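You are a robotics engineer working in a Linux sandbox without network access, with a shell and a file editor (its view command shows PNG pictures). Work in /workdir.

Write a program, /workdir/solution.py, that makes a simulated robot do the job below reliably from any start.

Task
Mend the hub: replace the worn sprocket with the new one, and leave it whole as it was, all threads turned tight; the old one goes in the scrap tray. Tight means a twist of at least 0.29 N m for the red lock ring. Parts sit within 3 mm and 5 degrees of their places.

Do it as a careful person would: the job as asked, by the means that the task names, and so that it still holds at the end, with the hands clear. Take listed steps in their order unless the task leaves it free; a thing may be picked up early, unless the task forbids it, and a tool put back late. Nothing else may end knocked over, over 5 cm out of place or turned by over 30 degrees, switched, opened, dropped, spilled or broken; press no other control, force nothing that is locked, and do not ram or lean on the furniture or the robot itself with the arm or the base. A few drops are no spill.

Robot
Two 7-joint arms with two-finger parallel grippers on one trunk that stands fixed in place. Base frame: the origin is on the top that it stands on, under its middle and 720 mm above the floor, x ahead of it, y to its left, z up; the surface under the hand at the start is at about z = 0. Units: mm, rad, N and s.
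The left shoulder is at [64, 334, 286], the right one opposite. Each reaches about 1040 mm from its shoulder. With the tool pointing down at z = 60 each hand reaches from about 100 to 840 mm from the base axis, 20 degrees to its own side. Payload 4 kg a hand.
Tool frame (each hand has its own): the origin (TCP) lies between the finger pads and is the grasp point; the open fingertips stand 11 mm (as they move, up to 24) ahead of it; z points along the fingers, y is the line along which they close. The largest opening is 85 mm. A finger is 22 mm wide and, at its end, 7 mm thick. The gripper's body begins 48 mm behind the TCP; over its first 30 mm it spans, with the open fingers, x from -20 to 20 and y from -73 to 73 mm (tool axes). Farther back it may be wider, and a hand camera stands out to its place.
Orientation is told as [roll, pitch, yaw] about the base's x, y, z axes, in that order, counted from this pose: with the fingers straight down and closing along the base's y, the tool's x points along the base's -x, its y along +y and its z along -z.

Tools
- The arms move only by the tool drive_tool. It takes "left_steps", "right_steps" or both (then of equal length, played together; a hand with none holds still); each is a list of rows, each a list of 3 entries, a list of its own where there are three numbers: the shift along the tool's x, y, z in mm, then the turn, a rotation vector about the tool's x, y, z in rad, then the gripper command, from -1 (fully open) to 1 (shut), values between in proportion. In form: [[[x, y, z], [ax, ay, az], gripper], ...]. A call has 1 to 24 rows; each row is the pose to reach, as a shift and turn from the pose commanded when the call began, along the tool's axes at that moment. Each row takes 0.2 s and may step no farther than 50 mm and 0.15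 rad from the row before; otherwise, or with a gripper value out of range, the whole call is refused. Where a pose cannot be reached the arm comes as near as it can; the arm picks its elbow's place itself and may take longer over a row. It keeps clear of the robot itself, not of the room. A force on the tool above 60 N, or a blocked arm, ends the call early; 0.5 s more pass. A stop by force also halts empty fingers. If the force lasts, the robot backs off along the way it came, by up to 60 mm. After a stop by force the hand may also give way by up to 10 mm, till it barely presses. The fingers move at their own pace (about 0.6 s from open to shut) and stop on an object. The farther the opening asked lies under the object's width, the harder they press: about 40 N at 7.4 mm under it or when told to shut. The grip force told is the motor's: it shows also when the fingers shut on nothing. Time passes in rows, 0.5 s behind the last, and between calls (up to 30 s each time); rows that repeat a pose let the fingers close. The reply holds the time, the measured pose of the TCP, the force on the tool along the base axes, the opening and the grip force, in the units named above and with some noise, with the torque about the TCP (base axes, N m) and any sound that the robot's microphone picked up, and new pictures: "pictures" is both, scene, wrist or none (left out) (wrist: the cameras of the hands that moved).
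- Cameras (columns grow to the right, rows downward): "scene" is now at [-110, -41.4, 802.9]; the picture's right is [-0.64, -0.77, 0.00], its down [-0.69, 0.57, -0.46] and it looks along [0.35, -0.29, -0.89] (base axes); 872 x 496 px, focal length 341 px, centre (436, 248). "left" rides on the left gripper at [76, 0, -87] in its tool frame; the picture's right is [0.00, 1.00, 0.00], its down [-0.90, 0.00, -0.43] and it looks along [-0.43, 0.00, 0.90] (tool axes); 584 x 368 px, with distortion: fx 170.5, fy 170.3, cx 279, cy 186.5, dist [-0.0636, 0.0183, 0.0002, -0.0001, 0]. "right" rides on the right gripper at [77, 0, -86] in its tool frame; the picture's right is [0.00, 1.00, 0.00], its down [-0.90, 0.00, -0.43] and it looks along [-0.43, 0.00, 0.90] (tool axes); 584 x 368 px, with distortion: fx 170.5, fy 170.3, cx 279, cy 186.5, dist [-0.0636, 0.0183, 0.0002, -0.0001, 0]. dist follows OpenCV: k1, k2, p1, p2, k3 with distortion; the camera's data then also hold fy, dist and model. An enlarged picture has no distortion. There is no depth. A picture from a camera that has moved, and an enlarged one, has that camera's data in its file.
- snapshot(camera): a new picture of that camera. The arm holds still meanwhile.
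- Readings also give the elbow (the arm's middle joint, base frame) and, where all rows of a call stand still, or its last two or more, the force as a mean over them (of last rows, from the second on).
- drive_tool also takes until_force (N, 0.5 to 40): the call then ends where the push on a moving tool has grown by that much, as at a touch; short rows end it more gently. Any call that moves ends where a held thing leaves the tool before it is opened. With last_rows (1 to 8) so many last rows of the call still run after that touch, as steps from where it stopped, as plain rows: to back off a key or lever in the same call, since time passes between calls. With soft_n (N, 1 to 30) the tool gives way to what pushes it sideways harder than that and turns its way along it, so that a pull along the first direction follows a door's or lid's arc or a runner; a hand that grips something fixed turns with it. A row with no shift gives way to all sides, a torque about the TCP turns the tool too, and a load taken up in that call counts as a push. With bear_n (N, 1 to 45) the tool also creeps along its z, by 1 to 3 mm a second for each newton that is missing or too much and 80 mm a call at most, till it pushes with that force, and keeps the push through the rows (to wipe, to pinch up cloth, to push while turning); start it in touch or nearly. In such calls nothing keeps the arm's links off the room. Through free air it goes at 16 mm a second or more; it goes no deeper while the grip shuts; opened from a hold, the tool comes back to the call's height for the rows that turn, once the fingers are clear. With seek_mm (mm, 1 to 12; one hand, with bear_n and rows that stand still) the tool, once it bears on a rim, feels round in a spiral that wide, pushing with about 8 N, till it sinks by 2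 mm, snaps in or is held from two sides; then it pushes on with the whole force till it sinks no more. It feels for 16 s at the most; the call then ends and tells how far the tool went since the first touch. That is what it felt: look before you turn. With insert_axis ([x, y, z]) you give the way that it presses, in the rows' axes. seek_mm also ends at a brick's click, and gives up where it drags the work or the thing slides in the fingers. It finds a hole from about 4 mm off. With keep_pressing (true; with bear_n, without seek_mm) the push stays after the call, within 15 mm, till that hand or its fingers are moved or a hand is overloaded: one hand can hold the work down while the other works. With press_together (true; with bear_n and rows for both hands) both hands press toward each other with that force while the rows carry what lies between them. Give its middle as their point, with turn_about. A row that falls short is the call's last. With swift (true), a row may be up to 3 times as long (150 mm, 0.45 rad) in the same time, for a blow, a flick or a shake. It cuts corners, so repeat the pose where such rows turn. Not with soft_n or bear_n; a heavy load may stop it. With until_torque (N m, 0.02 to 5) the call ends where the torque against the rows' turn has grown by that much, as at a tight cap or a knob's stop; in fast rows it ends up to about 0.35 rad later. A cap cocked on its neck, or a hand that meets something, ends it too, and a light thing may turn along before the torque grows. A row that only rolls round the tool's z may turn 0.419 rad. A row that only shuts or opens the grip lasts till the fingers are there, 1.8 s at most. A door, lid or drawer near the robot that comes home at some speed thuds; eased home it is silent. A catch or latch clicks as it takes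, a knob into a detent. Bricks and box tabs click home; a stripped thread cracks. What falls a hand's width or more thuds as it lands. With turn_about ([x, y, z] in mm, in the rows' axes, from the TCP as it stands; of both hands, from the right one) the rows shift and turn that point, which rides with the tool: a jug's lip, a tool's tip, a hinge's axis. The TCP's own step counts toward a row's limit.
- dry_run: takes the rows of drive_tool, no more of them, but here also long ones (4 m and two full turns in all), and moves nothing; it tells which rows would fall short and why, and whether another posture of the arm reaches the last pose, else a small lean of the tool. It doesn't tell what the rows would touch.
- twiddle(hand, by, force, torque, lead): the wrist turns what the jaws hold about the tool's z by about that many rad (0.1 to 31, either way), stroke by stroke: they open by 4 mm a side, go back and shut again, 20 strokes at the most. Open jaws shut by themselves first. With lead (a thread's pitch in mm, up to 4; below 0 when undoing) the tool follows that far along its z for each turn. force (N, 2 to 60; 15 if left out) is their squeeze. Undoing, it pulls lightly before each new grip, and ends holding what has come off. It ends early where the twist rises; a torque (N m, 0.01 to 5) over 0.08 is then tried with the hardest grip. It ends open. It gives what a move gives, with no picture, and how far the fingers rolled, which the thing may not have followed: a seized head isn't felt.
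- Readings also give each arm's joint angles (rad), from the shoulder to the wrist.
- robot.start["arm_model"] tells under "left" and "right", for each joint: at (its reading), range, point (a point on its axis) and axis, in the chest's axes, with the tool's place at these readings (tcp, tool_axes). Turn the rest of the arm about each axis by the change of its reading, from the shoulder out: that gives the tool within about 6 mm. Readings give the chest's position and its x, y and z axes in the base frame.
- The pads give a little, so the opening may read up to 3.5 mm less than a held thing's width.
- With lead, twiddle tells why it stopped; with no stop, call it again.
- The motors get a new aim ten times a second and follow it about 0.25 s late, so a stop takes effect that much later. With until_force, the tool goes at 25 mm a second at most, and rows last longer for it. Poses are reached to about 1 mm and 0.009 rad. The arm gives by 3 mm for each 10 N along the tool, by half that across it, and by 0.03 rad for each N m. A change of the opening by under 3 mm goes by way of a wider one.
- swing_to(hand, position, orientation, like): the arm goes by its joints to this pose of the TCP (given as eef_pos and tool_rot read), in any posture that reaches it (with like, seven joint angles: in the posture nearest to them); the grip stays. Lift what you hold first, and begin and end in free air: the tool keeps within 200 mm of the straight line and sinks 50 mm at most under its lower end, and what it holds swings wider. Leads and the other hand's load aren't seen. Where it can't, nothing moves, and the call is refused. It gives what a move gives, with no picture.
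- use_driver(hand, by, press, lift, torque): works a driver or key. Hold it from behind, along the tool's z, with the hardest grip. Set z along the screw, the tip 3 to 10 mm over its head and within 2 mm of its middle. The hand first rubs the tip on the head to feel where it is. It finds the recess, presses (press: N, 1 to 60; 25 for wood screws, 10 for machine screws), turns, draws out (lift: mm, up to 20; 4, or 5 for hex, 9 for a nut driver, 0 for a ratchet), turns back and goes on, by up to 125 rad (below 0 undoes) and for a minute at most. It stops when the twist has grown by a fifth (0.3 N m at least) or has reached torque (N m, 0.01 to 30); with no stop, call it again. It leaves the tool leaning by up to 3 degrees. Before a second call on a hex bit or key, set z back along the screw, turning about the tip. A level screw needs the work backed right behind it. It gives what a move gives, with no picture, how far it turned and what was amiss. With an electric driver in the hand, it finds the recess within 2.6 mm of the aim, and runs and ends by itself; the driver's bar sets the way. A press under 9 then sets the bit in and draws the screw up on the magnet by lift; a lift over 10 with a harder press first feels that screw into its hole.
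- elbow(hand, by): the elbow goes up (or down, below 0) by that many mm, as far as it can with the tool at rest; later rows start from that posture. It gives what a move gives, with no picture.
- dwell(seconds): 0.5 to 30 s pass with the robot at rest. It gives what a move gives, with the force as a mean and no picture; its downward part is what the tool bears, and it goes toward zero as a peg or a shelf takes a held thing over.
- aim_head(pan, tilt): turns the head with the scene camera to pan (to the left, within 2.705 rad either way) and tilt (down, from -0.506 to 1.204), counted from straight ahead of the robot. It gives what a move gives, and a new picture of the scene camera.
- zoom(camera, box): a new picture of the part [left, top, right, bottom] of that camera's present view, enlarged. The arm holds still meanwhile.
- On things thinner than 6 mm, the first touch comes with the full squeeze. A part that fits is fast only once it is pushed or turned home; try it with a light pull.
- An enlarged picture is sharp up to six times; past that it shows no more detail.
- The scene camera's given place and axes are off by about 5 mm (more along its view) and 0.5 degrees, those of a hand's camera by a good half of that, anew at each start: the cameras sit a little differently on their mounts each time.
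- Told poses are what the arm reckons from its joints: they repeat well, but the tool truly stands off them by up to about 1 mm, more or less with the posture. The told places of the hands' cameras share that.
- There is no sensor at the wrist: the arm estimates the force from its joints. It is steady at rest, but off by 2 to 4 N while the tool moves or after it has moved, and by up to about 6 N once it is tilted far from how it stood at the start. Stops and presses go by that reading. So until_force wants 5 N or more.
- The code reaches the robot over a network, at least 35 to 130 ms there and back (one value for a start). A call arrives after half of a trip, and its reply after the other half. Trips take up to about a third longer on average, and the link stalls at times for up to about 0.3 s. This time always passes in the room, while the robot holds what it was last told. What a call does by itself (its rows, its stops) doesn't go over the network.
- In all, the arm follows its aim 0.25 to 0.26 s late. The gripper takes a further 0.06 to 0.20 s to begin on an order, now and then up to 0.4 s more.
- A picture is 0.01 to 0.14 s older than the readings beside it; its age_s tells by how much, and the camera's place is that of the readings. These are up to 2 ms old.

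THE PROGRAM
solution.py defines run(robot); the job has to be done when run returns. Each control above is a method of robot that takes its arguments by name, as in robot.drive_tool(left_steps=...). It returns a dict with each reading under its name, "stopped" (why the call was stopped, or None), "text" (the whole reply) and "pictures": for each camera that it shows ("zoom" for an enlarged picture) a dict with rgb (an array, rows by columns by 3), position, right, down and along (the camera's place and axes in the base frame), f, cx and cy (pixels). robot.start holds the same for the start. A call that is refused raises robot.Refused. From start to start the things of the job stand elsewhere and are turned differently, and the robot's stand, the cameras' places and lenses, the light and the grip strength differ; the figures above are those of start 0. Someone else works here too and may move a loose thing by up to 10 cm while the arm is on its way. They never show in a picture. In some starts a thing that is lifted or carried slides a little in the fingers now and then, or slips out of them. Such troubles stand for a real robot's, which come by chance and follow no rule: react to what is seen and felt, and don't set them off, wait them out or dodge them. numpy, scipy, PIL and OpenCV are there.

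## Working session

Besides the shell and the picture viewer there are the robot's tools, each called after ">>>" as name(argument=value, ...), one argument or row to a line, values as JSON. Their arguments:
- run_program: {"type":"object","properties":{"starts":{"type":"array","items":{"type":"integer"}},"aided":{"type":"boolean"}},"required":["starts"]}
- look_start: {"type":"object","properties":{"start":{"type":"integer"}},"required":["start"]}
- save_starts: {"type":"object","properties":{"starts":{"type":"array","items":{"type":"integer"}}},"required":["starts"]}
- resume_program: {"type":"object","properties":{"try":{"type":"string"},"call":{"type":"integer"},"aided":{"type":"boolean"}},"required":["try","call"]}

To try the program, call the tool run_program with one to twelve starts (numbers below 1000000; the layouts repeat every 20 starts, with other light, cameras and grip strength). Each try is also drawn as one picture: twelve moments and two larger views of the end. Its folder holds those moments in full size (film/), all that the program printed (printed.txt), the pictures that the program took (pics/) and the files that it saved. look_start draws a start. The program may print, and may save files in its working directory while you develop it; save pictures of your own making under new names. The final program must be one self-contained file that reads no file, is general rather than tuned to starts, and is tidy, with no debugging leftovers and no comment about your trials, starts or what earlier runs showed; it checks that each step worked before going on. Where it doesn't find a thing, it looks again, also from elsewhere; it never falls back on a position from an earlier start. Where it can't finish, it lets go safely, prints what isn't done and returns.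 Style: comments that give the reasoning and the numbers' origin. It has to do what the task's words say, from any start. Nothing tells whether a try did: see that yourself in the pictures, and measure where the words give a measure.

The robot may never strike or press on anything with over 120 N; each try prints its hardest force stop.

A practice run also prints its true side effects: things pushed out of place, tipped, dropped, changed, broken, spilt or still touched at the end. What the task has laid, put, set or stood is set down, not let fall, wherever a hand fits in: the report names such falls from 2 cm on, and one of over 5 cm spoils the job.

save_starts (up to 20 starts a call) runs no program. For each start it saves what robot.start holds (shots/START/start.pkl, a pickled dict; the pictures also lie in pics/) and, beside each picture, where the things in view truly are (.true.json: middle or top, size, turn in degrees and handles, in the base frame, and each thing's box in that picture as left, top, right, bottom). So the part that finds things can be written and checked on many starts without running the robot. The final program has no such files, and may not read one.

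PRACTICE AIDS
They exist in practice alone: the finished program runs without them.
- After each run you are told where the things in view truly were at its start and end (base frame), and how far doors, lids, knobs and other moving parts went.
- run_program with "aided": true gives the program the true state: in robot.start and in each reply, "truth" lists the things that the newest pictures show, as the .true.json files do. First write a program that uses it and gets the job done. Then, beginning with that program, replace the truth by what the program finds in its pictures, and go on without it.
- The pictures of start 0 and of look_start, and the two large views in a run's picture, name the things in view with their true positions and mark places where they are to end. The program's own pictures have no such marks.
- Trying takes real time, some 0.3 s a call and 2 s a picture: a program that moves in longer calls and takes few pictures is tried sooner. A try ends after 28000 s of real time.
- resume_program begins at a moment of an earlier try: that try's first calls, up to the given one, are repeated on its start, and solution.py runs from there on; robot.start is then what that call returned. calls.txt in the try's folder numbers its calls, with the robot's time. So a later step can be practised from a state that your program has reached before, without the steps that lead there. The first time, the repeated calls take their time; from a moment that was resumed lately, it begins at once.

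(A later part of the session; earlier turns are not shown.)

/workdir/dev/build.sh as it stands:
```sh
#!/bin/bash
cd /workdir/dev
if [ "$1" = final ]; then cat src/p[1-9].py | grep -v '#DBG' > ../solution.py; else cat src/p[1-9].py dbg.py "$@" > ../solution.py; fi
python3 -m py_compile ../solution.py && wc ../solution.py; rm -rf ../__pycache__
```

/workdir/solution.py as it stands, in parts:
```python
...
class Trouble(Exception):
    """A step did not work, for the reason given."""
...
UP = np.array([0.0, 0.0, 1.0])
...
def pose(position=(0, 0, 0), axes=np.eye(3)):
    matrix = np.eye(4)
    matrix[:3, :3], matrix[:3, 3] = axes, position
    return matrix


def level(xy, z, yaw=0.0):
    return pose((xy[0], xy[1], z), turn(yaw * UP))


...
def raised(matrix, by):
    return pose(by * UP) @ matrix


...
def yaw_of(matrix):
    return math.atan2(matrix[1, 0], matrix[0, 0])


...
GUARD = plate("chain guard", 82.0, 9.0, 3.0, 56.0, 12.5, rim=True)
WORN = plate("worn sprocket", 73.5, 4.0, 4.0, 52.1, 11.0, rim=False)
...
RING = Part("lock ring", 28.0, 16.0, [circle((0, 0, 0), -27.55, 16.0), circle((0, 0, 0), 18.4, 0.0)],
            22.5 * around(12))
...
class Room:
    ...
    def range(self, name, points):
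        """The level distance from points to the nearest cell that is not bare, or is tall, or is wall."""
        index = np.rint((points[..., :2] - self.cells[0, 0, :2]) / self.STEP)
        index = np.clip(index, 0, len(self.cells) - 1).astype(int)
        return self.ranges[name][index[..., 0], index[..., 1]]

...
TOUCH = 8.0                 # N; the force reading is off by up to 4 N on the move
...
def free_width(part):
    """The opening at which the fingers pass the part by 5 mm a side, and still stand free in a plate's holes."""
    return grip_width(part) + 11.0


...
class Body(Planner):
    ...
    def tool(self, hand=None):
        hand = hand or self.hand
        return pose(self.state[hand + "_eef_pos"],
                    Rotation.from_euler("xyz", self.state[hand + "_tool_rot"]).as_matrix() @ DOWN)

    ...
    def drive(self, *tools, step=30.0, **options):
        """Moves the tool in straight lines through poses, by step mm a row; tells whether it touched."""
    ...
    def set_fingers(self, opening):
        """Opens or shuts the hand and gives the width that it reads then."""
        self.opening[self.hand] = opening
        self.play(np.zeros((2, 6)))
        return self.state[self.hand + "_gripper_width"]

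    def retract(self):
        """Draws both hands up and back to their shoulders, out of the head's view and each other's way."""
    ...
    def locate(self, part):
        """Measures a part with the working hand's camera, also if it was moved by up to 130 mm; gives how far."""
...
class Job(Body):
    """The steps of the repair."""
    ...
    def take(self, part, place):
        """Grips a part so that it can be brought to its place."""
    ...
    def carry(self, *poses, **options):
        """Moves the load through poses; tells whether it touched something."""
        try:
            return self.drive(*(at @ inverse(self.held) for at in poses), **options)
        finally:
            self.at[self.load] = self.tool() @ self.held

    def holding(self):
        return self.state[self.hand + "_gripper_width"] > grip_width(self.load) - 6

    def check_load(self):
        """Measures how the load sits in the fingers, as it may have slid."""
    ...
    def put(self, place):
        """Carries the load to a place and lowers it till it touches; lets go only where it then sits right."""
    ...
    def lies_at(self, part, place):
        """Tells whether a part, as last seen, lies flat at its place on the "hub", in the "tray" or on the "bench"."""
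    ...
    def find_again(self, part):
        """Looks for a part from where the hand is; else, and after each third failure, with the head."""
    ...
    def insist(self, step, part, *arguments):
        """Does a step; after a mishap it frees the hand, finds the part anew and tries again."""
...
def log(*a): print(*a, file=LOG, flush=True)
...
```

>>> run_program(
  starts=[700,701,702,703,704,705,725,745,765,718,719,715],
)

```text
start 700: the program ran to its end; ended at 466 s after 276 calls; force stops 0; side effects: none; picture: runs/041_start700/film.png
truly, at the start (base frame, mm): new sprocket middle [184.0, 47.0, 21.0], turned -129.0 degrees; black chain guard middle [260.0, -100.0, 67.0], turned -90.0 degrees; red lock ring middle [260.0, -100.0, 79.0], turned -90.0 degrees; worn sprocket middle [260.0, -100.0, 60.0], turned -90.0 degrees; scrap tray top [290.0, -330.0, 4.0], turned -90.0 degrees; leaflet middle [669.0, -184.0, 133.0], turned -101.0 degrees; scrap tray middle [290.0, -330.0, 13.0], turned -90.0 degrees
truly, at the end (base frame, mm): new sprocket middle [260.0, -100.0, 60.0], turned -150.0 degrees; black chain guard middle [260.0, -100.0, 67.0], turned -90.0 degrees; red lock ring middle [260.0, -100.0, 79.0], turned -32.0 degrees; worn sprocket middle [291.0, -329.0, 6.0], turned -20.0 degrees; scrap tray top [290.0, -330.0, 4.0], turned -90.0 degrees
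Trying again: stopped in row 8 (left hand): the held thing left the tool; the commanded pose is now the measured one.
Trying again: stopped in row 13 (left hand): the held thing left the tool; the commanded pose is now the measured one.
The hub is mended; its lock ring bore a twist of 0.75 N m.
time 466

start 701: the program ran to its end; ended at 455 s after 259 calls; force stops 0; side effects: none; picture: runs/041_start701/film.png
truly, at the start (base frame, mm): new sprocket middle [789.0, 250.0, 21.0], turned -158.0 degrees; black chain guard middle [600.0, 140.0, 67.0], turned -180.0 degrees; red lock ring middle [600.0, 140.0, 79.0], turned -180.0 degrees; worn sprocket middle [600.0, 140.0, 60.0], turned -180.0 degrees; scrap tray top [370.0, 110.0, 4.0], turned -180.0 degrees; leaflet middle [564.0, -267.0, 133.0], turned -169.0 degrees; scrap tray middle [370.0, 110.0, 13.0], turned -180.0 degrees
truly, at the end (base frame, mm): new sprocket middle [600.0, 140.0, 60.0], turned -180.0 degrees; black chain guard middle [600.0, 140.0, 67.0], turned 180.0 degrees; red lock ring middle [600.0, 140.0, 79.0], turned -122.0 degrees; worn sprocket middle [368.0, 107.0, 6.0], turned 160.0 degrees; scrap tray top [370.0, 110.0, 4.0], turned -180.0 degrees
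Trying again: stopped in row 9 (left hand): the held thing left the tool; the commanded pose is now the measured one.
The hub is mended; its lock ring bore a twist of 0.66 N m.
time 455

start 702: the program ran to its end; ended at 403 s after 239 calls; force stops 0; side effects: none; picture: runs/041_start702/film.png
truly, at the start (base frame, mm): new sprocket middle [190.0, 85.0, 21.0], turned -77.0 degrees; black chain guard middle [210.0, -150.0, 67.0], turned -90.0 degrees; red lock ring middle [210.0, -150.0, 79.0], turned -90.0 degrees; worn sprocket middle [210.0, -150.0, 60.0], turned -90.0 degrees; scrap tray top [240.0, -380.0, 4.0], turned -90.0 degrees; leaflet middle [598.0, -260.0, 133.0], turned -74.0 degrees; scrap tray middle [240.0, -380.0, 13.0], turned -90.0 degrees
truly, at the end (base frame, mm): new sprocket middle [210.0, -150.0, 60.0], turned -90.0 degrees; black chain guard middle [210.0, -150.0, 67.0], turned -90.0 degrees; red lock ring middle [210.0, -150.0, 79.0], turned -38.0 degrees; worn sprocket middle [243.0, -380.0, 6.0], turned 0.0 degrees; scrap tray top [240.0, -380.0, 4.0], turned -90.0 degrees
The hub is mended; its lock ring bore a twist of 0.72 N m.
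time 403

start 703: the program ran to its end; ended at 414 s after 244 calls; force stops 0; side effects: none; picture: runs/041_start703/film.png
truly, at the start (base frame, mm): new sprocket middle [341.0, 149.0, 21.0], turned -63.0 degrees; black chain guard middle [210.0, 50.0, 67.0], turned -90.0 degrees; red lock ring middle [210.0, 50.0, 79.0], turned -90.0 degrees; worn sprocket middle [210.0, 50.0, 60.0], turned -90.0 degrees; scrap tray top [240.0, -180.0, 4.0], turned -90.0 degrees; sprocket rest middle [341.0, 149.0, 10.0], turned -63.0 degrees; leaflet middle [616.0, -10.0, 133.0], turned -77.0 degrees; scrap tray middle [240.0, -180.0, 13.0], turned -90.0 degrees
truly, at the end (base frame, mm): new sprocket middle [210.0, 50.0, 60.0], turned -90.0 degrees; black chain guard middle [210.0, 50.0, 67.0], turned -90.0 degrees; red lock ring middle [210.0, 50.0, 79.0], turned -38.0 degrees; worn sprocket middle [244.0, -183.0, 6.0], turned -80.0 degrees; scrap tray top [240.0, -180.0, 4.0], turned -90.0 degrees
The hub is mended; its lock ring bore a twist of 0.67 N m.
time 414

start 704: the program ran to its end; ended at 509 s after 258 calls; force stops 0; side effects: none; picture: runs/041_start704/film.png
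truly, at the start (base frame, mm): new sprocket middle [347.0, 142.0, 21.0], turned -93.0 degrees; black chain guard middle [260.0, 0.0, 67.0], turned -90.0 degrees; red lock ring middle [260.0, 0.0, 79.0], turned -90.0 degrees; worn sprocket middle [260.0, 0.0, 60.0], turned -90.0 degrees; scrap tray top [290.0, -230.0, 4.0], turned -90.0 degrees; leaflet middle [552.0, 122.0, 133.0], turned -93.0 degrees; sprocket rest middle [347.0, 142.0, 10.0], turned -93.0 degrees; scrap tray middle [290.0, -230.0, 13.0], turned -90.0 degrees
truly, at the end (base frame, mm): new sprocket middle [260.0, 0.0, 60.0], turned -150.0 degrees; black chain guard middle [260.0, 0.0, 67.0], turned -90.0 degrees; red lock ring middle [260.0, 0.0, 79.0], turned -39.0 degrees; worn sprocket middle [289.0, -228.0, 6.0], turned -140.0 degrees; scrap tray top [290.0, -230.0, 4.0], turned -90.0 degrees
The hub is mended; its lock ring bore a twist of 0.69 N m.
time 509

start 705: the program ran to its end; ended at 452 s after 248 calls; force stops 0; side effects: none; picture: runs/041_start705/film.png
truly, at the start (base frame, mm): new sprocket middle [374.0, 547.0, 21.0], turned -156.0 degrees; black chain guard middle [290.0, 347.0, 67.0], turned -135.0 degrees; red lock ring middle [290.0, 347.0, 79.0], turned -135.0 degrees; worn sprocket middle [290.0, 347.0, 60.0], turned -135.0 degrees; scrap tray top [148.0, 163.0, 4.0], turned -135.0 degrees; leaflet middle [539.0, 255.0, 133.0], turned -134.0 degrees; sprocket rest middle [374.0, 547.0, 10.0], turned -156.0 degrees; scrap tray middle [148.0, 163.0, 13.0], turned -135.0 degrees
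truly, at the end (base frame, mm): new sprocket middle [290.0, 347.0, 60.0], turned 165.0 degrees; black chain guard middle [290.0, 347.0, 67.0], turned -135.0 degrees; red lock ring middle [290.0, 347.0, 79.0], turned -99.0 degrees; worn sprocket middle [150.0, 160.0, 6.0], turned -100.0 degrees; scrap tray top [148.0, 163.0, 4.0], turned -135.0 degrees
The hub is mended; its lock ring bore a twist of 0.68 N m.
time 452

start 725: the program ran to its end; ended at 507 s after 274 calls; force stops 0; side effects: none; picture: runs/041_start725/film.png
truly, at the start (base frame, mm): new sprocket middle [374.0, 547.0, 21.0], turned -156.0 degrees; black chain guard middle [290.0, 346.0, 67.0], turned -135.0 degrees; red lock ring middle [290.0, 346.0, 79.0], turned -135.0 degrees; worn sprocket middle [290.0, 346.0, 60.0], turned -135.0 degrees; scrap tray top [148.0, 163.0, 4.0], turned -135.0 degrees; sprocket rest middle [374.0, 547.0, 10.0], turned -156.0 degrees; leaflet middle [539.0, 255.0, 133.0], turned -134.0 degrees; scrap tray middle [148.0, 163.0, 13.0], turned -135.0 degrees
truly, at the end (base frame, mm): new sprocket middle [290.0, 347.0, 60.0], turned 165.0 degrees; black chain guard middle [290.0, 347.0, 67.0], turned -136.0 degrees; red lock ring middle [290.0, 346.0, 79.0], turned -101.0 degrees; worn sprocket middle [149.0, 161.0, 6.0], turned -100.0 degrees; scrap tray top [148.0, 163.0, 4.0], turned -135.0 degrees
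Trying again: the fingers missed the lock ring.
The hub is mended; its lock ring bore a twist of 0.71 N m.
time 507

start 745: the program ran to its end; ended at 472 s after 267 calls; force stops 0; side effects: none; picture: runs/041_start745/film.png
truly, at the start (base frame, mm): new sprocket middle [374.0, 547.0, 21.0], turned -156.0 degrees; black chain guard middle [290.0, 347.0, 67.0], turned -135.0 degrees; red lock ring middle [290.0, 347.0, 79.0], turned -135.0 degrees; worn sprocket middle [290.0, 347.0, 60.0], turned -135.0 degrees; scrap tray top [148.0, 163.0, 4.0], turned -135.0 degrees; sprocket rest middle [374.0, 547.0, 10.0], turned -156.0 degrees; leaflet middle [539.0, 255.0, 133.0], turned -134.0 degrees
truly, at the end (base frame, mm): new sprocket middle [290.0, 347.0, 60.0], turned 165.0 degrees; black chain guard middle [290.0, 347.0, 67.0], turned -135.0 degrees; red lock ring middle [290.0, 347.0, 79.0], turned -69.0 degrees; worn sprocket middle [149.0, 160.0, 6.0], turned -100.0 degrees; scrap tray top [148.0, 163.0, 4.0], turned -135.0 degrees
Trying again: stopped in row 9 (right hand): the held thing left the tool; the commanded pose is now the measured one.
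The hub is mended; its lock ring bore a twist of 0.80 N m.
time 472

start 765: the program ran to its end; ended at 517 s after 290 calls; force stops 0; side effects: none; picture: runs/041_start765/film.png
truly, at the start (base frame, mm): new sprocket middle [374.0, 547.0, 21.0], turned -156.0 degrees; black chain guard middle [290.0, 346.0, 67.0], turned -135.0 degrees; red lock ring middle [290.0, 346.0, 79.0], turned -135.0 degrees; worn sprocket middle [290.0, 346.0, 60.0], turned -135.0 degrees; scrap tray top [148.0, 163.0, 4.0], turned -135.0 degrees; leaflet middle [539.0, 255.0, 133.0], turned -134.0 degrees; sprocket rest middle [374.0, 547.0, 10.0], turned -156.0 degrees; scrap tray middle [148.0, 163.0, 13.0], turned -135.0 degrees
truly, at the end (base frame, mm): new sprocket middle [290.0, 347.0, 60.0], turned 165.0 degrees; black chain guard middle [290.0, 347.0, 67.0], turned -135.0 degrees; red lock ring middle [290.0, 346.0, 79.0], turned -101.0 degrees; worn sprocket middle [150.0, 160.0, 6.0], turned -100.0 degrees; scrap tray top [149.0, 163.0, 4.0], turned -135.0 degrees
Trying again: stopped in row 11 (left hand): the held thing left the tool; the commanded pose is now the measured one.
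Trying again: stopped in row 9 (right hand): the held thing left the tool; the commanded pose is now the measured one.
The hub is mended; its lock ring bore a twist of 0.75 N m.
time 517

start 718: the program ran to its end; ended at 409 s after 244 calls; force stops 0; side effects: none; picture: runs/041_start718/film.png
truly, at the start (base frame, mm): new sprocket middle [147.0, 125.0, 21.0], turned -103.0 degrees; black chain guard middle [210.0, -50.0, 67.0], turned -90.0 degrees; red lock ring middle [210.0, -50.0, 79.0], turned -90.0 degrees; worn sprocket middle [210.0, -50.0, 60.0], turned -90.0 degrees; scrap tray top [240.0, -280.0, 4.0], turned -90.0 degrees; leaflet middle [546.0, -120.0, 133.0], turned -104.0 degrees; scrap tray middle [240.0, -280.0, 13.0], turned -90.0 degrees
truly, at the end (base frame, mm): new sprocket middle [210.0, -50.0, 60.0], turned -90.0 degrees; black chain guard middle [210.0, -50.0, 67.0], turned -90.0 degrees; red lock ring middle [210.0, -50.0, 79.0], turned -48.0 degrees; worn sprocket middle [240.0, -278.0, 6.0], turned -60.0 degrees; scrap tray top [240.0, -280.0, 4.0], turned -90.0 degrees
Trying again: stopped in row 18 (left hand): the held thing left the tool; the commanded pose is now the measured one.
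Trying again: the fingers missed the lock ring.
The hub is mended; its lock ring bore a twist of 0.66 N m.
time 409

start 719: the program ran to its end; ended at 475 s after 273 calls; force stops 0; side effects: none; picture: runs/041_start719/film.png
truly, at the start (base frame, mm): new sprocket middle [340.0, 144.0, 21.0], turned -56.0 degrees; black chain guard middle [260.0, -100.0, 67.0], turned -90.0 degrees; red lock ring middle [260.0, -100.0, 79.0], turned -90.0 degrees; worn sprocket middle [260.0, -100.0, 60.0], turned -90.0 degrees; scrap tray top [290.0, -330.0, 4.0], turned -90.0 degrees; leaflet middle [601.0, -212.0, 133.0], turned -94.0 degrees; scrap tray middle [290.0, -330.0, 13.0], turned -90.0 degrees; sprocket rest middle [340.0, 144.0, 10.0], turned -56.0 degrees
truly, at the end (base frame, mm): new sprocket middle [260.0, -100.0, 60.0], turned -90.0 degrees; black chain guard middle [260.0, -100.0, 67.0], turned -90.0 degrees; red lock ring middle [260.0, -100.0, 79.0], turned -34.0 degrees; worn sprocket middle [292.0, -328.0, 6.0], turned -100.0 degrees; scrap tray top [290.0, -330.0, 4.0], turned -90.0 degrees
Trying again: stopped in row 10 (left hand): the held thing left the tool; the commanded pose is now the measured one.
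Trying again: stopped in row 9 (left hand): the held thing left the tool; the commanded pose is now the measured one.
The hub is mended; its lock ring bore a twist of 0.67 N m.
time 475

start 715: the program ran to its end; ended at 451 s after 254 calls; force stops 0; side effects: none; picture: runs/041_start715/film.png
truly, at the start (base frame, mm): new sprocket middle [332.0, 159.0, 21.0], turned -77.0 degrees; black chain guard middle [260.0, -100.0, 67.0], turned -90.0 degrees; red lock ring middle [260.0, -100.0, 79.0], turned -90.0 degrees; worn sprocket middle [260.0, -100.0, 60.0], turned -90.0 degrees; scrap tray top [290.0, -330.0, 4.0], turned -90.0 degrees; leaflet middle [599.0, -163.0, 133.0], turned -85.0 degrees; scrap tray middle [290.0, -330.0, 13.0], turned -90.0 degrees; sprocket rest middle [332.0, 159.0, 10.0], turned -77.0 degrees
truly, at the end (base frame, mm): new sprocket middle [260.0, -100.0, 60.0], turned -30.0 degrees; black chain guard middle [260.0, -100.0, 67.0], turned -90.0 degrees; red lock ring middle [260.0, -100.0, 79.0], turned -40.0 degrees; worn sprocket middle [289.0, -328.0, 6.0], turned -100.0 degrees; scrap tray top [290.0, -330.0, 4.0], turned -90.0 degrees
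The hub is mended; its lock ring bore a twist of 0.74 N m.
time 451
```

```bash
cd /workdir; python3 dev/t29.py 041; python3 dev/t30.py 041 2>/dev/null | tail -12; for s in 700 701 745 765 718 719; do echo "== $s"; grep -B3 -A12 TROUBLE runs/041_start$s/log.txt | grep -E '^way|^width|TROUBLE|^measure|left the tool' | cut -c1-150; done
```

```text
('chain guard', 'hub') 15 {} 
('chain guard', 'low') 13 {'left': 1} 041:701l0.0:l
('lock ring', 'hub') 12 {} 
('lock ring', 'low') 14 {} 
('new sprocket', 'low') 12 {} 
('worn sprocket', 'hub') 14 {'tilt': 2, 'left': 2} 041:703r-0.5:t 041:725r-1.0:t 041:745r-1.0:l 041:765r-1.0:l
== 700
   #78 153.8 drive 23 l [316.4, -10.6, 121.7] [-0.005, 0.525, 0.557] F [-0.4, 0.2, -0.2] Tz 0.07 w 0.0 30.8 [ 0.59  0.65  0.01  1.76 -0.57  1.05  2.37
TROUBLE stopped in row 8 (left hand): the held thing left the tool; the commanded pose is now the measured one
measure left chain guard [276.1 -76.9  84.8] yaw 27.8 tilt [11.3 16.8] 
   #191 324.6 drive 21 l [347.4, -38.5, 123.8] [0.002, -0.003, 0.0] F [-1.0, 1.9, 1.1] Tz 0.09 w 0.0 33.0 [ 0.92  0.57  0.01  1.71 -0.    0.86  2.24] 
TROUBLE stopped in row 13 (left hand): the held thing left the tool; the commanded pose is now the measured one
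measure left lock ring [376.    0.4  16. ] yaw -0.0 tilt [0. 0.] 
== 701
way hub [599.9 141.7  71. ] yaw 0.3 tilt [0. 0.] 0.0008741970498508999
   #148 259.7 drive 9 l [479.2, 311.3, 64.1] [0.003, 0.524, -2.093] F [-2.8, 1.3, -2.6] Tz -0.33 w 0.0 26.2 [ 0.55  0.65  0.18  2.11  0.94  0.52 -2.31
TROUBLE stopped in row 9 (left hand): the held thing left the tool; the commanded pose is now the measured one
measure left chain guard [492.6 335.6   9. ] yaw 1.3 tilt [0. 0.] 
== 745
way tray [147.1 160.2   8. ] yaw 80.0 tilt [0. 0.] 0.6024030638992589
   #114 227.2 drive 9 r [269.3, 333.7, 122.1] [-0.016, 0.541, -2.356] F [1.1, -1.5, -1.1] Tz 0.2 w 0.0 18.6 [ 1.01  0.95 -0.74  1.38  1.29  0.88 -1.43
TROUBLE stopped in row 9 (right hand): the held thing left the tool; the commanded pose is now the measured one
measure right worn sprocket [290.4 346.9  62. ] yaw 44.9 tilt [0. 0.] 
== 765
   #94 184.8 drive 24 l [410.7, 504.4, 99.0] [0.006, 0.525, 1.314] F [0.5, 2.6, -1.7] Tz 0.06 w 0.0 32.9 [-0.9   0.79 -0.34  1.6  -0.09  1.19  2.49] s
TROUBLE stopped in row 11 (left hand): the held thing left the tool; the commanded pose is now the measured one
measure left chain guard [371.5 440.1  50. ] yaw 5.1 tilt [10. 13.] 
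way tray [149.9 165.    8. ] yaw 80.0 tilt [0. 0.] 0.49868872325323343
   #137 271.9 drive 9 r [270.0, 329.5, 119.5] [-0.014, 0.534, -2.374] F [-1.0, -0.4, -1.2] Tz -0.37 w 0.0 33.0 [ 1.01  0.95 -0.73  1.39  1.28  0.89 -1
TROUBLE stopped in row 9 (right hand): the held thing left the tool; the commanded pose is now the measured one
measure right worn sprocket [287.8 346.9  76.5] yaw 53.5 tilt [2.1 1.5] 
== 718
   #56 115.4 drive 24 l [350.4, 128.4, 69.1] [-0.049, 0.021, -2.403] F [-0.1, -0.2, 0.4] Tz 0.06 w 0.0 20.9 [ 1.34  0.74  1.05  2.12 -0.84  0.84 -0.5 
TROUBLE stopped in row 18 (left hand): the held thing left the tool; the commanded pose is now the measured one
measure left lock ring [308.1  75.9  16. ] yaw -0.0 tilt [0. 0.] 
width lock ring 0.0
TROUBLE the fingers missed the lock ring
measure left lock ring [322.9 136.9  16. ] yaw 0.0 tilt [0. 0.] 
== 719
   #79 155.4 drive 24 l [317.0, 36.9, 121.9] [-0.002, 0.578, 0.569] F [2.2, -1.6, -0.4] Tz -0.21 w 0.0 32.6 [ 0.12  0.7  -0.52  1.81 -0.24  0.96  2.16
TROUBLE stopped in row 10 (left hand): the held thing left the tool; the commanded pose is now the measured one
measure left chain guard [311.8   6.5  40.7] yaw 26.9 tilt [10.2 24.6] 
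   #193 334.3 drive 24 l [428.8, 136.2, 66.4] [-0.002, -0.003, 0.525] F [1.2, -1.0, -1.0] Tz -0.25 w 0.0 34.7 [ 0.47  0.6  -0.01  1.94  0.02  0.6   2.
TROUBLE stopped in row 9 (left hand): the held thing left the tool; the commanded pose is now the measured one
measure left lock ring [479.3 203.2  16. ] yaw 0.3 tilt [0. 0.] 
```

```bash
cd /workdir; for s in 725 718; do echo "== $s"; grep -B16 -A14 'TROUBLE the fingers missed' runs/041_start$s/log.txt | cut -c1-170; done
```

```text
== 725
travel [479.   718.26 260.  ] (0, True, 260.0) [-0.75  0.74  0.    1.25  0.    1.15 -2.39]
   #174 326.5 drive 3 l [310.1, 365.2, 260.8] [-0.002, 0.518, 0.778] F [2.6, 0.2, -2.5] Tz -0.16 w 83.2 0.1   
   #175 340.9 swing 0 l [479.1, 718.4, 260.0] [-0.002, 0.001, 0.002] F [1.6, -0.4, 0.2] Tz -0.19 w 83.2 0.2 [-0.72  0.67  0.07  1.05 -0.04  1.43 -2.36]  
   #176 342.0 drive 3 l [478.9, 717.8, 160.0] [0.002, -0.002, 0.0] F [0.7, -0.8, 0.5] Tz -0.06 w 83.2 0.1   
   #177 343.2 drive 2 l [478.8, 717.7, 159.8] [0.002, -0.002, 0.0] F [0.7, -1.1, 0.0] Tz -0.27 w 66.0 0.2   
   #178 zoom left
  fit lock ring [479.6 718.2  14.9] yaw -0.0 tilt [0.6 0.5] share 0.68 rival 0.00
measure left lock ring [479.3 718.2  16. ] yaw -0.0 tilt [0. 0.] 
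   #179 344.6 drive 4 l [479.7, 719.3, 55.4] [0.002, -0.002, 0.0] F [0.3, 0.2, 0.5] Tz -0.19 w 66.0 0.1   
   #180 zoom left
  fit lock ring [499.9 733.1  15.4] yaw -0.0 tilt [-0.6  0.3] share 0.61 rival 0.00
measure left lock ring [499.4 733.   16. ] yaw -0.0 tilt [0. 0.] 
   #181 345.8 drive 2 l [499.1, 732.6, 39.1] [0.0, 0.0, 0.0] F [-0.8, -1.4, 0.2] Tz -0.2 w 66.0 0.0   
   #182 347.2 drive 4 l [499.4, 733.6, 25.0] [0.002, -0.002, 0.0] F [0.8, 0.8, 1.3] Tz -0.22 w 66.0 0.1   
   #183 348.7 drive 2 l [499.3, 733.5, 25.1] [0.002, -0.002, 0.0] F [0.4, 1.0, 1.0] Tz -0.2 w 0.0 24.6   
width lock ring 0.0
TROUBLE the fingers missed the lock ring
   #184 350.2 drive 2 l [499.3, 733.5, 25.1] [0.002, -0.002, 0.0] F [0.1, 0.9, 0.9] Tz -0.1 w 79.2 0.1   
   #185 356.2 drive 14 l [499.4, 733.2, 160.0] [0.002, -0.002, 0.0] F [1.0, 1.4, 0.3] Tz -0.11 w 79.2 0.1 [-0.72  0.8   0.06  1.13 -0.04  1.21 -2.37]  
   #186 356.9 drive 1 l [499.4, 733.2, 159.9] [0.002, -0.002, 0.0] F [1.2, 1.7, 0.2] Tz -0.1 w 79.2 0.1   
   #187 zoom left
  fit lock ring [498.5 734.8  25.2] yaw -1.7 tilt [ 5.6 17.8] share 0.00 rival 0.00
   #188 snapshot left
   #189 zoom left
  fit lock ring [548.1 769.2  13.9] yaw -0.0 tilt [-0.8 -0.2] share 0.59 rival 0.00
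measure left lock ring [547.  768.8  16. ] yaw -0.0 tilt [0. 0.] 
take lock ring left [547.  768.8  25. ] yaw -90.0 tilt [0. 0.] 0.0 1
travel [546.98 768.84 160.  ] (0, True, 160.0) [-0.73  0.97  0.    0.78  0.    1.39  2.3 ]
   #190 372.5 swing 0 l [546.8, 769.3, 159.6] [0.0, 0.002, 1.567] F [0.9, 0.1, -0.4] Tz -0.2 w 79.2 0.2 [-0.74  0.97  0.    0.78 -0.    1.4   2.31]  
   #191 373.3 drive 1 l [547.6, 768.5, 160.6] [0.0, 0.002, 1.576] F [0.7, -0.4, -1.7] Tz -0.13 w 79.2 0.0   
   #192 374.6 drive 2 l [547.6, 768.6, 160.6] [0.0, 0.002, 1.576] F [0.8, -0.5, -1.4] Tz -0.09 w 66.4 0.0   
== 718
travel [308.09  75.86 160.  ] (0, True, 160.0) [ 0.41  0.34 -0.5   2.02  0.22  0.83  0.54]
   #155 249.7 drive 1 l [232.1, -35.1, 159.5] [0.002, 0.527, 0.527] F [0.3, 0.2, -0.8] Tz -0.05 w 83.2 0.0   
   #156 254.4 swing 0 l [307.8, 76.1, 160.0] [0.005, 0.002, 1.571] F [-0.3, -0.6, -0.4] Tz 0.11 w 83.2 0.0 [ 0.4   0.36 -0.49  2.01  0.22  0.83  0.55]  
   #157 255.2 drive 1 l [308.6, 75.9, 159.8] [-0.005, -0.005, 1.569] F [0.2, -0.4, 0.8] Tz 0.07 w 83.2 0.0   
   #158 256.6 drive 2 l [308.6, 75.8, 159.8] [-0.005, -0.005, 1.569] F [0.4, -0.2, 1.3] Tz 0.05 w 66.4 0.1   
   #159 zoom left
  fit lock ring [308.   77.5  15.2] yaw 0.2 tilt [ 1.5 -0.1] share 0.62 rival 0.00
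measure left lock ring [308.   77.2  16. ] yaw 0.2 tilt [0. 0.] 
   #160 258.1 drive 4 l [308.1, 77.1, 54.7] [-0.005, -0.005, 1.571] F [0.4, -0.6, 0.0] Tz 0.06 w 66.4 0.0   
   #161 zoom left
  fit lock ring [313.8  97.5  15.7] yaw -0.1 tilt [ 0.2 -0.6] share 0.58 rival 0.00
measure left lock ring [313.8  97.3  16. ] yaw -0.1 tilt [0. 0.] 
   #162 259.3 drive 2 l [314.6, 97.4, 38.7] [-0.005, -0.005, 1.569] F [0.8, -1.2, 0.5] Tz 0.03 w 66.4 0.1   
   #163 260.7 drive 4 l [314.7, 96.8, 24.9] [-0.005, -0.005, 1.569] F [0.7, -0.8, 0.2] Tz 0.05 w 66.4 0.0   
   #164 262.5 drive 2 l [314.6, 96.9, 24.7] [-0.005, -0.005, 1.569] F [0.4, -0.9, 1.0] Tz 0.12 w 0.0 18.7   
width lock ring 0.0
TROUBLE the fingers missed the lock ring
   #165 264.1 drive 2 l [314.4, 96.9, 25.3] [-0.005, -0.005, 1.569] F [1.1, -1.2, 0.4] Tz 0.15 w 79.2 0.0   
   #166 270.0 drive 14 l [314.1, 97.2, 160.2] [-0.005, -0.005, 1.571] F [0.9, -0.5, -0.2] Tz 0.11 w 79.2 0.1 [ 0.34  0.34 -0.51  2.04  0.23  0.82  0.58]  
   #167 270.8 drive 1 l [314.0, 97.0, 160.0] [-0.005, -0.005, 1.569] F [0.1, -0.5, -0.3] Tz 0.07 w 79.2 0.0   
   #168 zoom left
  fit lock ring [327.3 125.4  13.8] yaw 0.5 tilt [  5.9 -16.5] share 0.15 rival 0.00
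   #169 snapshot left
   #170 zoom left
  fit lock ring [323.  138.   13.9] yaw 0.0 tilt [ 0.5 -0.8] share 0.66 rival 0.00
measure left lock ring [322.9 136.9  16. ] yaw 0.0 tilt [0. 0.] 
take lock ring left [322.9 136.9  25. ] yaw 179.9 tilt [0. 0.] -0.5 1
travel [322.94 136.9  160.  ] (0, True, 160.0) [ 0.23  0.28 -0.5   2.11  0.19  0.79  2.3 ]
   #171 277.8 swing 0 l [322.9, 136.9, 160.1] [-0.004, -0.002, -0.002] F [0.9, -0.7, -0.5] Tz 0.07 w 79.2 0.0 [ 0.18  0.3  -0.55  2.1   0.22  0.79  2.28]  
   #172 278.5 drive 1 l [322.7, 137.1, 160.1] [0.003, 0.004, -0.002] F [0.9, -1.0, -0.7] Tz 0.07 w 79.2 0.0   
   #173 279.8 drive 2 l [322.8, 137.0, 160.2] [0.003, 0.002, -0.002] F [0.8, -1.0, -0.1] Tz 0.12 w 65.9 0.0   
```

```bash
cd /workdir/dev; rm -rf src_v7; cp -r src src_v7; ./build.sh final; cp ../solution.py final_v7.py; cat > lift2.py <<'E'

def trial(self, variant):
    self.take(WORN, 'tray')
    far = self.tool()[:3, 2] * [1, 1, 0]; far /= np.linalg.norm(far); sd = np.cross(UP, far)
    want = pose(0.6 * variant * far) @ self.aim
    if variant: self.drive(want)
    stop = self.drive(raised(want, 38), step=5, until_force=25)
    end = self.tool()[:3, 3] - want[:3, 3]
    info = 'end %.1f %.1f grip %.0f' % (end @ far, end @ sd, self.state[self.hand + '_gripper_force'])
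    self.at[WORN] = self.tool() @ self.held
    if stop:
        log('TRIAL', variant, self.hand, 'stuck', info); raise Trouble('stuck')
    self.check_load()
    log('TRIAL', variant, self.hand, '%.1f' % math.degrees(self.at[WORN][:3, 2] @ far), info)
    self.put('hub')
    self.locate(WORN)

def run(robot):
    job = Job(robot); job.retract()
    job.insist(job.survey, None); job.insist(job.move, RING, RING, 'bench'); job.insist(job.move, GUARD, GUARD, 'bench')
    first = int(abs(job.hub[0, 3] * 100)) % 4
    for n in range(16):
        job.failed = []
        try:
            if not job.lies_at(WORN, 'hub'): job.insist(job.move, WORN, WORN, 'hub')
            trial(job, (first + n) % 4)
        except Trouble as t:
            log('TRIAL', (first + n) % 4, job.hand, 'trouble', str(t)[:70])
            with contextlib.suppress(Trouble):
                if job.load and job.holding(): job.carry(level(job.hub[:2, 3], 60, yaw_of(job.at[WORN])), step=3, until_force=TOUCH)
            with contextlib.suppress(Trouble):
                job.load = None; job.set_fingers(free_width(WORN)); job.drive(raised(job.aim, max(160 - job.aim[2, 3], 0)), step=10, until_force=25)
            job.find_again(WORN)
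E
./build.sh lift2.py
```

```text
 1393  9870 74620 ../solution.py
 1469 10404 79375 ../solution.py
```

>>> run_program(
  starts=[645,425,505,745,765,403,703,404,415,418,419,400],
)

```text
start 645: the program ran to its end; ended at 717 s after 527 calls; force stops 0; side effects: none; picture: runs/042_start645/film.png
truly, at the start (base frame, mm): new sprocket middle [374.0, 547.0, 21.0], turned -156.0 degrees; black chain guard middle [290.0, 347.0, 67.0], turned -135.0 degrees; red lock ring middle [290.0, 347.0, 79.0], turned -135.0 degrees; worn sprocket middle [290.0, 347.0, 60.0], turned -135.0 degrees; scrap tray top [148.0, 163.0, 4.0], turned -135.0 degrees; sprocket rest middle [374.0, 547.0, 10.0], turned -156.0 degrees; leaflet middle [539.0, 255.0, 133.0], turned -134.0 degrees; scrap tray middle [148.0, 163.0, 13.0], turned -135.0 degrees
truly, at the end (base frame, mm): new sprocket middle [374.0, 547.0, 21.0], turned -156.0 degrees; black chain guard middle [643.0, 691.0, 5.0], turned -40.0 degrees; red lock ring middle [483.0, 713.0, 8.0], turned -66.0 degrees; worn sprocket middle [290.0, 347.0, 60.0], turned -135.0 degrees; scrap tray top [148.0, 163.0, 4.0], turned -135.0 degrees; scrap tray middle [148.0, 163.0, 13.0], turned -135.0 degrees; leaflet middle [539.0, 255.0, 133.0], turned -134.0 degrees; sprocket rest middle [374.0, 547.0, 10.0], turned -156.0 degrees

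start 425: the program ran to its end; ended at 693 s after 514 calls; force stops 0; side effects: none; picture: runs/042_start425/film.png
truly, at the start (base frame, mm): new sprocket middle [374.0, 547.0, 21.0], turned -156.0 degrees; black chain guard middle [290.0, 346.0, 67.0], turned -135.0 degrees; red lock ring middle [290.0, 346.0, 79.0], turned -135.0 degrees; worn sprocket middle [290.0, 346.0, 60.0], turned -135.0 degrees; scrap tray top [148.0, 163.0, 4.0], turned -135.0 degrees; sprocket rest middle [374.0, 547.0, 10.0], turned -156.0 degrees; leaflet middle [539.0, 255.0, 133.0], turned -134.0 degrees; scrap tray middle [148.0, 163.0, 13.0], turned -135.0 degrees
truly, at the end (base frame, mm): new sprocket middle [374.0, 547.0, 21.0], turned -156.0 degrees; black chain guard middle [607.0, 620.0, 5.0], turned -60.0 degrees; red lock ring middle [468.0, 721.0, 8.0], turned -67.0 degrees; worn sprocket middle [289.0, 347.0, 60.0], turned -135.0 degrees; scrap tray top [148.0, 163.0, 4.0], turned -135.0 degrees; scrap tray middle [148.0, 163.0, 13.0], turned -135.0 degrees; leaflet middle [539.0, 255.0, 133.0], turned -134.0 degrees; sprocket rest middle [374.0, 547.0, 10.0], turned -156.0 degrees

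start 505: the program ran to its end; ended at 706 s after 536 calls; force stops 0; side effects: none; picture: runs/042_start505/film.png
truly, at the start (base frame, mm): new sprocket middle [374.0, 547.0, 21.0], turned -156.0 degrees; black chain guard middle [290.0, 347.0, 67.0], turned -135.0 degrees; red lock ring middle [290.0, 347.0, 79.0], turned -135.0 degrees; worn sprocket middle [290.0, 347.0, 60.0], turned -135.0 degrees; scrap tray top [148.0, 163.0, 4.0], turned -135.0 degrees; sprocket rest middle [374.0, 547.0, 10.0], turned -156.0 degrees; leaflet middle [539.0, 255.0, 133.0], turned -134.0 degrees; scrap tray middle [148.0, 163.0, 13.0], turned -135.0 degrees
truly, at the end (base frame, mm): new sprocket middle [374.0, 547.0, 21.0], turned -156.0 degrees; black chain guard middle [598.0, 619.0, 5.0], turned -60.0 degrees; red lock ring middle [459.0, 719.0, 8.0], turned -66.0 degrees; worn sprocket middle [290.0, 347.0, 60.0], turned -135.0 degrees; scrap tray top [148.0, 163.0, 4.0], turned -135.0 degrees; scrap tray middle [148.0, 163.0, 13.0], turned -135.0 degrees; sprocket rest middle [374.0, 547.0, 10.0], turned -156.0 degrees; leaflet middle [539.0, 255.0, 133.0], turned -134.0 degrees

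start 745: the program ran to its end; ended at 735 s after 533 calls; force stops 0; side effects: none; picture: runs/042_start745/film.png
truly, at the start (base frame, mm): new sprocket middle [374.0, 547.0, 21.0], turned -156.0 degrees; black chain guard middle [290.0, 347.0, 67.0], turned -135.0 degrees; red lock ring middle [290.0, 347.0, 79.0], turned -135.0 degrees; worn sprocket middle [290.0, 347.0, 60.0], turned -135.0 degrees; scrap tray top [148.0, 163.0, 4.0], turned -135.0 degrees; sprocket rest middle [374.0, 547.0, 10.0], turned -156.0 degrees; leaflet middle [539.0, 255.0, 133.0], turned -134.0 degrees
truly, at the end (base frame, mm): new sprocket middle [374.0, 547.0, 21.0], turned -156.0 degrees; black chain guard middle [645.0, 686.0, 5.0], turned -100.0 degrees; red lock ring middle [485.0, 705.0, 8.0], turned -75.0 degrees; worn sprocket middle [290.0, 347.0, 60.0], turned -135.0 degrees; scrap tray top [148.0, 163.0, 4.0], turned -135.0 degrees; scrap tray middle [148.0, 163.0, 13.0], turned -135.0 degrees; leaflet middle [539.0, 255.0, 133.0], turned -134.0 degrees; sprocket rest middle [374.0, 547.0, 10.0], turned -156.0 degrees
Trying again: stopped in row 8 (left hand): the held thing left the tool; the commanded pose is now the measured one.

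start 765: the program ran to its end; ended at 656 s after 511 calls; force stops 0; side effects: none; picture: runs/042_start765/film.png
truly, at the start (base frame, mm): new sprocket middle [374.0, 547.0, 21.0], turned -156.0 degrees; black chain guard middle [290.0, 346.0, 67.0], turned -135.0 degrees; red lock ring middle [290.0, 346.0, 79.0], turned -135.0 degrees; worn sprocket middle [290.0, 346.0, 60.0], turned -135.0 degrees; scrap tray top [148.0, 163.0, 4.0], turned -135.0 degrees; leaflet middle [539.0, 255.0, 133.0], turned -134.0 degrees; sprocket rest middle [374.0, 547.0, 10.0], turned -156.0 degrees; scrap tray middle [148.0, 163.0, 13.0], turned -135.0 degrees
truly, at the end (base frame, mm): new sprocket middle [374.0, 547.0, 21.0], turned -156.0 degrees; black chain guard middle [574.0, 670.0, 5.0], turned -60.0 degrees; red lock ring middle [514.0, 850.0, 8.0], turned -66.0 degrees; worn sprocket middle [290.0, 347.0, 60.0], turned -135.0 degrees; scrap tray top [148.0, 163.0, 4.0], turned -135.0 degrees; scrap tray middle [148.0, 163.0, 13.0], turned -135.0 degrees; leaflet middle [539.0, 255.0, 133.0], turned -134.0 degrees; sprocket rest middle [374.0, 547.0, 10.0], turned -156.0 degrees

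start 403: the program ran to its end; ended at 593 s after 483 calls; force stops 0; side effects: none; picture: runs/042_start403/film.png
truly, at the start (base frame, mm): new sprocket middle [341.0, 149.0, 21.0], turned -63.0 degrees; black chain guard middle [210.0, 50.0, 67.0], turned -90.0 degrees; red lock ring middle [210.0, 50.0, 79.0], turned -90.0 degrees; worn sprocket middle [210.0, 50.0, 60.0], turned -90.0 degrees; scrap tray top [240.0, -180.0, 4.0], turned -90.0 degrees; leaflet middle [616.0, -10.0, 133.0], turned -77.0 degrees; scrap tray middle [240.0, -180.0, 13.0], turned -90.0 degrees; sprocket rest middle [341.0, 149.0, 10.0], turned -63.0 degrees
truly, at the end (base frame, mm): new sprocket middle [341.0, 149.0, 21.0], turned -63.0 degrees; black chain guard middle [392.0, -495.0, 5.0], turned -120.0 degrees; red lock ring middle [471.0, -355.0, 8.0], turned -21.0 degrees; worn sprocket middle [210.0, 50.0, 60.0], turned -90.0 degrees; scrap tray top [240.0, -180.0, 4.0], turned -90.0 degrees; sprocket rest middle [341.0, 149.0, 10.0], turned -63.0 degrees; scrap tray middle [240.0, -180.0, 13.0], turned -90.0 degrees; leaflet middle [616.0, -10.0, 133.0], turned -77.0 degrees

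start 703: the program ran to its end; ended at 588 s after 489 calls; force stops 0; side effects: none; picture: runs/042_start703/film.png
truly, at the start (base frame, mm): new sprocket middle [341.0, 149.0, 21.0], turned -63.0 degrees; black chain guard middle [210.0, 50.0, 67.0], turned -90.0 degrees; red lock ring middle [210.0, 50.0, 79.0], turned -90.0 degrees; worn sprocket middle [210.0, 50.0, 60.0], turned -90.0 degrees; scrap tray top [240.0, -180.0, 4.0], turned -90.0 degrees; sprocket rest middle [341.0, 149.0, 10.0], turned -63.0 degrees; leaflet middle [616.0, -10.0, 133.0], turned -77.0 degrees; scrap tray middle [240.0, -180.0, 13.0], turned -90.0 degrees
truly, at the end (base frame, mm): new sprocket middle [341.0, 149.0, 21.0], turned -63.0 degrees; black chain guard middle [352.0, -430.0, 5.0], turned -100.0 degrees; red lock ring middle [512.0, -410.0, 8.0], turned -40.0 degrees; worn sprocket middle [210.0, 50.0, 60.0], turned -89.0 degrees; scrap tray top [240.0, -180.0, 4.0], turned -90.0 degrees; sprocket rest middle [341.0, 149.0, 10.0], turned -63.0 degrees; scrap tray middle [240.0, -180.0, 13.0], turned -90.0 degrees; leaflet middle [616.0, -10.0, 133.0], turned -77.0 degrees

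start 404: the program ran to its end; ended at 694 s after 496 calls; force stops 0; side effects: none; picture: runs/042_start404/film.png
truly, at the start (base frame, mm): new sprocket middle [347.0, 142.0, 21.0], turned -93.0 degrees; black chain guard middle [260.0, 0.0, 67.0], turned -90.0 degrees; red lock ring middle [260.0, 0.0, 79.0], turned -90.0 degrees; worn sprocket middle [260.0, 0.0, 60.0], turned -90.0 degrees; scrap tray top [290.0, -230.0, 4.0], turned -90.0 degrees; leaflet middle [552.0, 122.0, 133.0], turned -93.0 degrees; sprocket rest middle [347.0, 142.0, 10.0], turned -93.0 degrees; scrap tray middle [290.0, -230.0, 13.0], turned -90.0 degrees
truly, at the end (base frame, mm): new sprocket middle [347.0, 142.0, 21.0], turned -93.0 degrees; black chain guard middle [312.0, 358.0, 5.0], turned -20.0 degrees; red lock ring middle [413.0, 519.0, 8.0], turned 122.0 degrees; worn sprocket middle [260.0, 0.0, 60.0], turned -90.0 degrees; scrap tray top [290.0, -230.0, 4.0], turned -90.0 degrees; sprocket rest middle [347.0, 142.0, 10.0], turned -93.0 degrees; scrap tray middle [290.0, -230.0, 13.0], turned -90.0 degrees; leaflet middle [552.0, 122.0, 133.0], turned -93.0 degrees

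start 415: the program ran to its end; ended at 615 s after 500 calls; force stops 0; side effects: none; picture: runs/042_start415/film.png
truly, at the start (base frame, mm): new sprocket middle [332.0, 159.0, 21.0], turned -77.0 degrees; black chain guard middle [260.0, -100.0, 67.0], turned -90.0 degrees; red lock ring middle [260.0, -100.0, 79.0], turned -90.0 degrees; worn sprocket middle [260.0, -100.0, 60.0], turned -90.0 degrees; scrap tray top [290.0, -330.0, 4.0], turned -90.0 degrees; leaflet middle [599.0, -163.0, 133.0], turned -85.0 degrees; scrap tray middle [290.0, -330.0, 13.0], turned -90.0 degrees; sprocket rest middle [332.0, 159.0, 10.0], turned -77.0 degrees
truly, at the end (base frame, mm): new sprocket middle [332.0, 159.0, 21.0], turned -77.0 degrees; black chain guard middle [355.0, 376.0, 5.0], turned -80.0 degrees; red lock ring middle [479.0, 275.0, 8.0], turned -14.0 degrees; worn sprocket middle [260.0, -100.0, 60.0], turned -90.0 degrees; scrap tray top [290.0, -330.0, 4.0], turned -90.0 degrees; sprocket rest middle [332.0, 159.0, 10.0], turned -77.0 degrees; scrap tray middle [290.0, -330.0, 13.0], turned -90.0 degrees; leaflet middle [599.0, -163.0, 133.0], turned -85.0 degrees

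start 418: the program ran to its end; ended at 579 s after 498 calls; force stops 0; side effects: none; picture: runs/042_start418/film.png
truly, at the start (base frame, mm): new sprocket middle [147.0, 125.0, 21.0], turned -103.0 degrees; black chain guard middle [210.0, -50.0, 67.0], turned -90.0 degrees; red lock ring middle [210.0, -50.0, 79.0], turned -90.0 degrees; worn sprocket middle [210.0, -50.0, 60.0], turned -90.0 degrees; scrap tray top [240.0, -280.0, 4.0], turned -90.0 degrees; leaflet middle [546.0, -120.0, 133.0], turned -104.0 degrees
truly, at the end (base frame, mm): new sprocket middle [147.0, 125.0, 21.0], turned -103.0 degrees; black chain guard middle [363.0, 215.0, 5.0], turned -80.0 degrees; red lock ring middle [520.0, 335.0, 8.0], turned -21.0 degrees; worn sprocket middle [210.0, -50.0, 60.0], turned -90.0 degrees; scrap tray top [240.0, -280.0, 4.0], turned -90.0 degrees; sprocket rest middle [147.0, 125.0, 10.0], turned -103.0 degrees; scrap tray middle [240.0, -280.0, 13.0], turned -90.0 degrees; leaflet middle [546.0, -120.0, 133.0], turned -104.0 degrees

start 419: the program ran to its end; ended at 628 s after 495 calls; force stops 0; side effects: none; picture: runs/042_start419/film.png
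truly, at the start (base frame, mm): new sprocket middle [340.0, 144.0, 21.0], turned -56.0 degrees; black chain guard middle [260.0, -100.0, 67.0], turned -90.0 degrees; red lock ring middle [260.0, -100.0, 79.0], turned -90.0 degrees; worn sprocket middle [260.0, -100.0, 60.0], turned -90.0 degrees; scrap tray top [290.0, -330.0, 4.0], turned -90.0 degrees; leaflet middle [601.0, -212.0, 133.0], turned -94.0 degrees; sprocket rest middle [340.0, 144.0, 10.0], turned -56.0 degrees; scrap tray middle [290.0, -330.0, 13.0], turned -90.0 degrees
truly, at the end (base frame, mm): new sprocket middle [340.0, 144.0, 21.0], turned -56.0 degrees; black chain guard middle [337.0, 375.0, 5.0], turned -80.0 degrees; red lock ring middle [518.0, 233.0, 8.0], turned -4.0 degrees; worn sprocket middle [260.0, -100.0, 60.0], turned -90.0 degrees; scrap tray top [290.0, -330.0, 4.0], turned -90.0 degrees; sprocket rest middle [340.0, 144.0, 10.0], turned -56.0 degrees; scrap tray middle [290.0, -330.0, 13.0], turned -90.0 degrees; leaflet middle [601.0, -212.0, 133.0], turned -94.0 degrees

start 400: the program ran to its end; ended at 595 s after 497 calls; force stops 0; side effects: none; picture: runs/042_start400/film.png
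truly, at the start (base frame, mm): new sprocket middle [184.0, 47.0, 21.0], turned -129.0 degrees; black chain guard middle [260.0, -100.0, 67.0], turned -90.0 degrees; red lock ring middle [260.0, -100.0, 79.0], turned -90.0 degrees; worn sprocket middle [260.0, -100.0, 60.0], turned -90.0 degrees; scrap tray top [290.0, -330.0, 4.0], turned -90.0 degrees; scrap tray middle [290.0, -330.0, 13.0], turned -90.0 degrees; leaflet middle [669.0, -184.0, 133.0], turned -101.0 degrees
truly, at the end (base frame, mm): new sprocket middle [184.0, 47.0, 21.0], turned -129.0 degrees; black chain guard middle [508.0, 163.0, 5.0], turned -80.0 degrees; red lock ring middle [367.0, 85.0, 8.0], turned -20.0 degrees; worn sprocket middle [260.0, -100.0, 60.0], turned 150.0 degrees; scrap tray top [290.0, -330.0, 4.0], turned -90.0 degrees; sprocket rest middle [184.0, 47.0, 10.0], turned -129.0 degrees; scrap tray middle [290.0, -330.0, 13.0], turned -90.0 degrees; leaflet middle [669.0, -184.0, 133.0], turned -101.0 degrees
```

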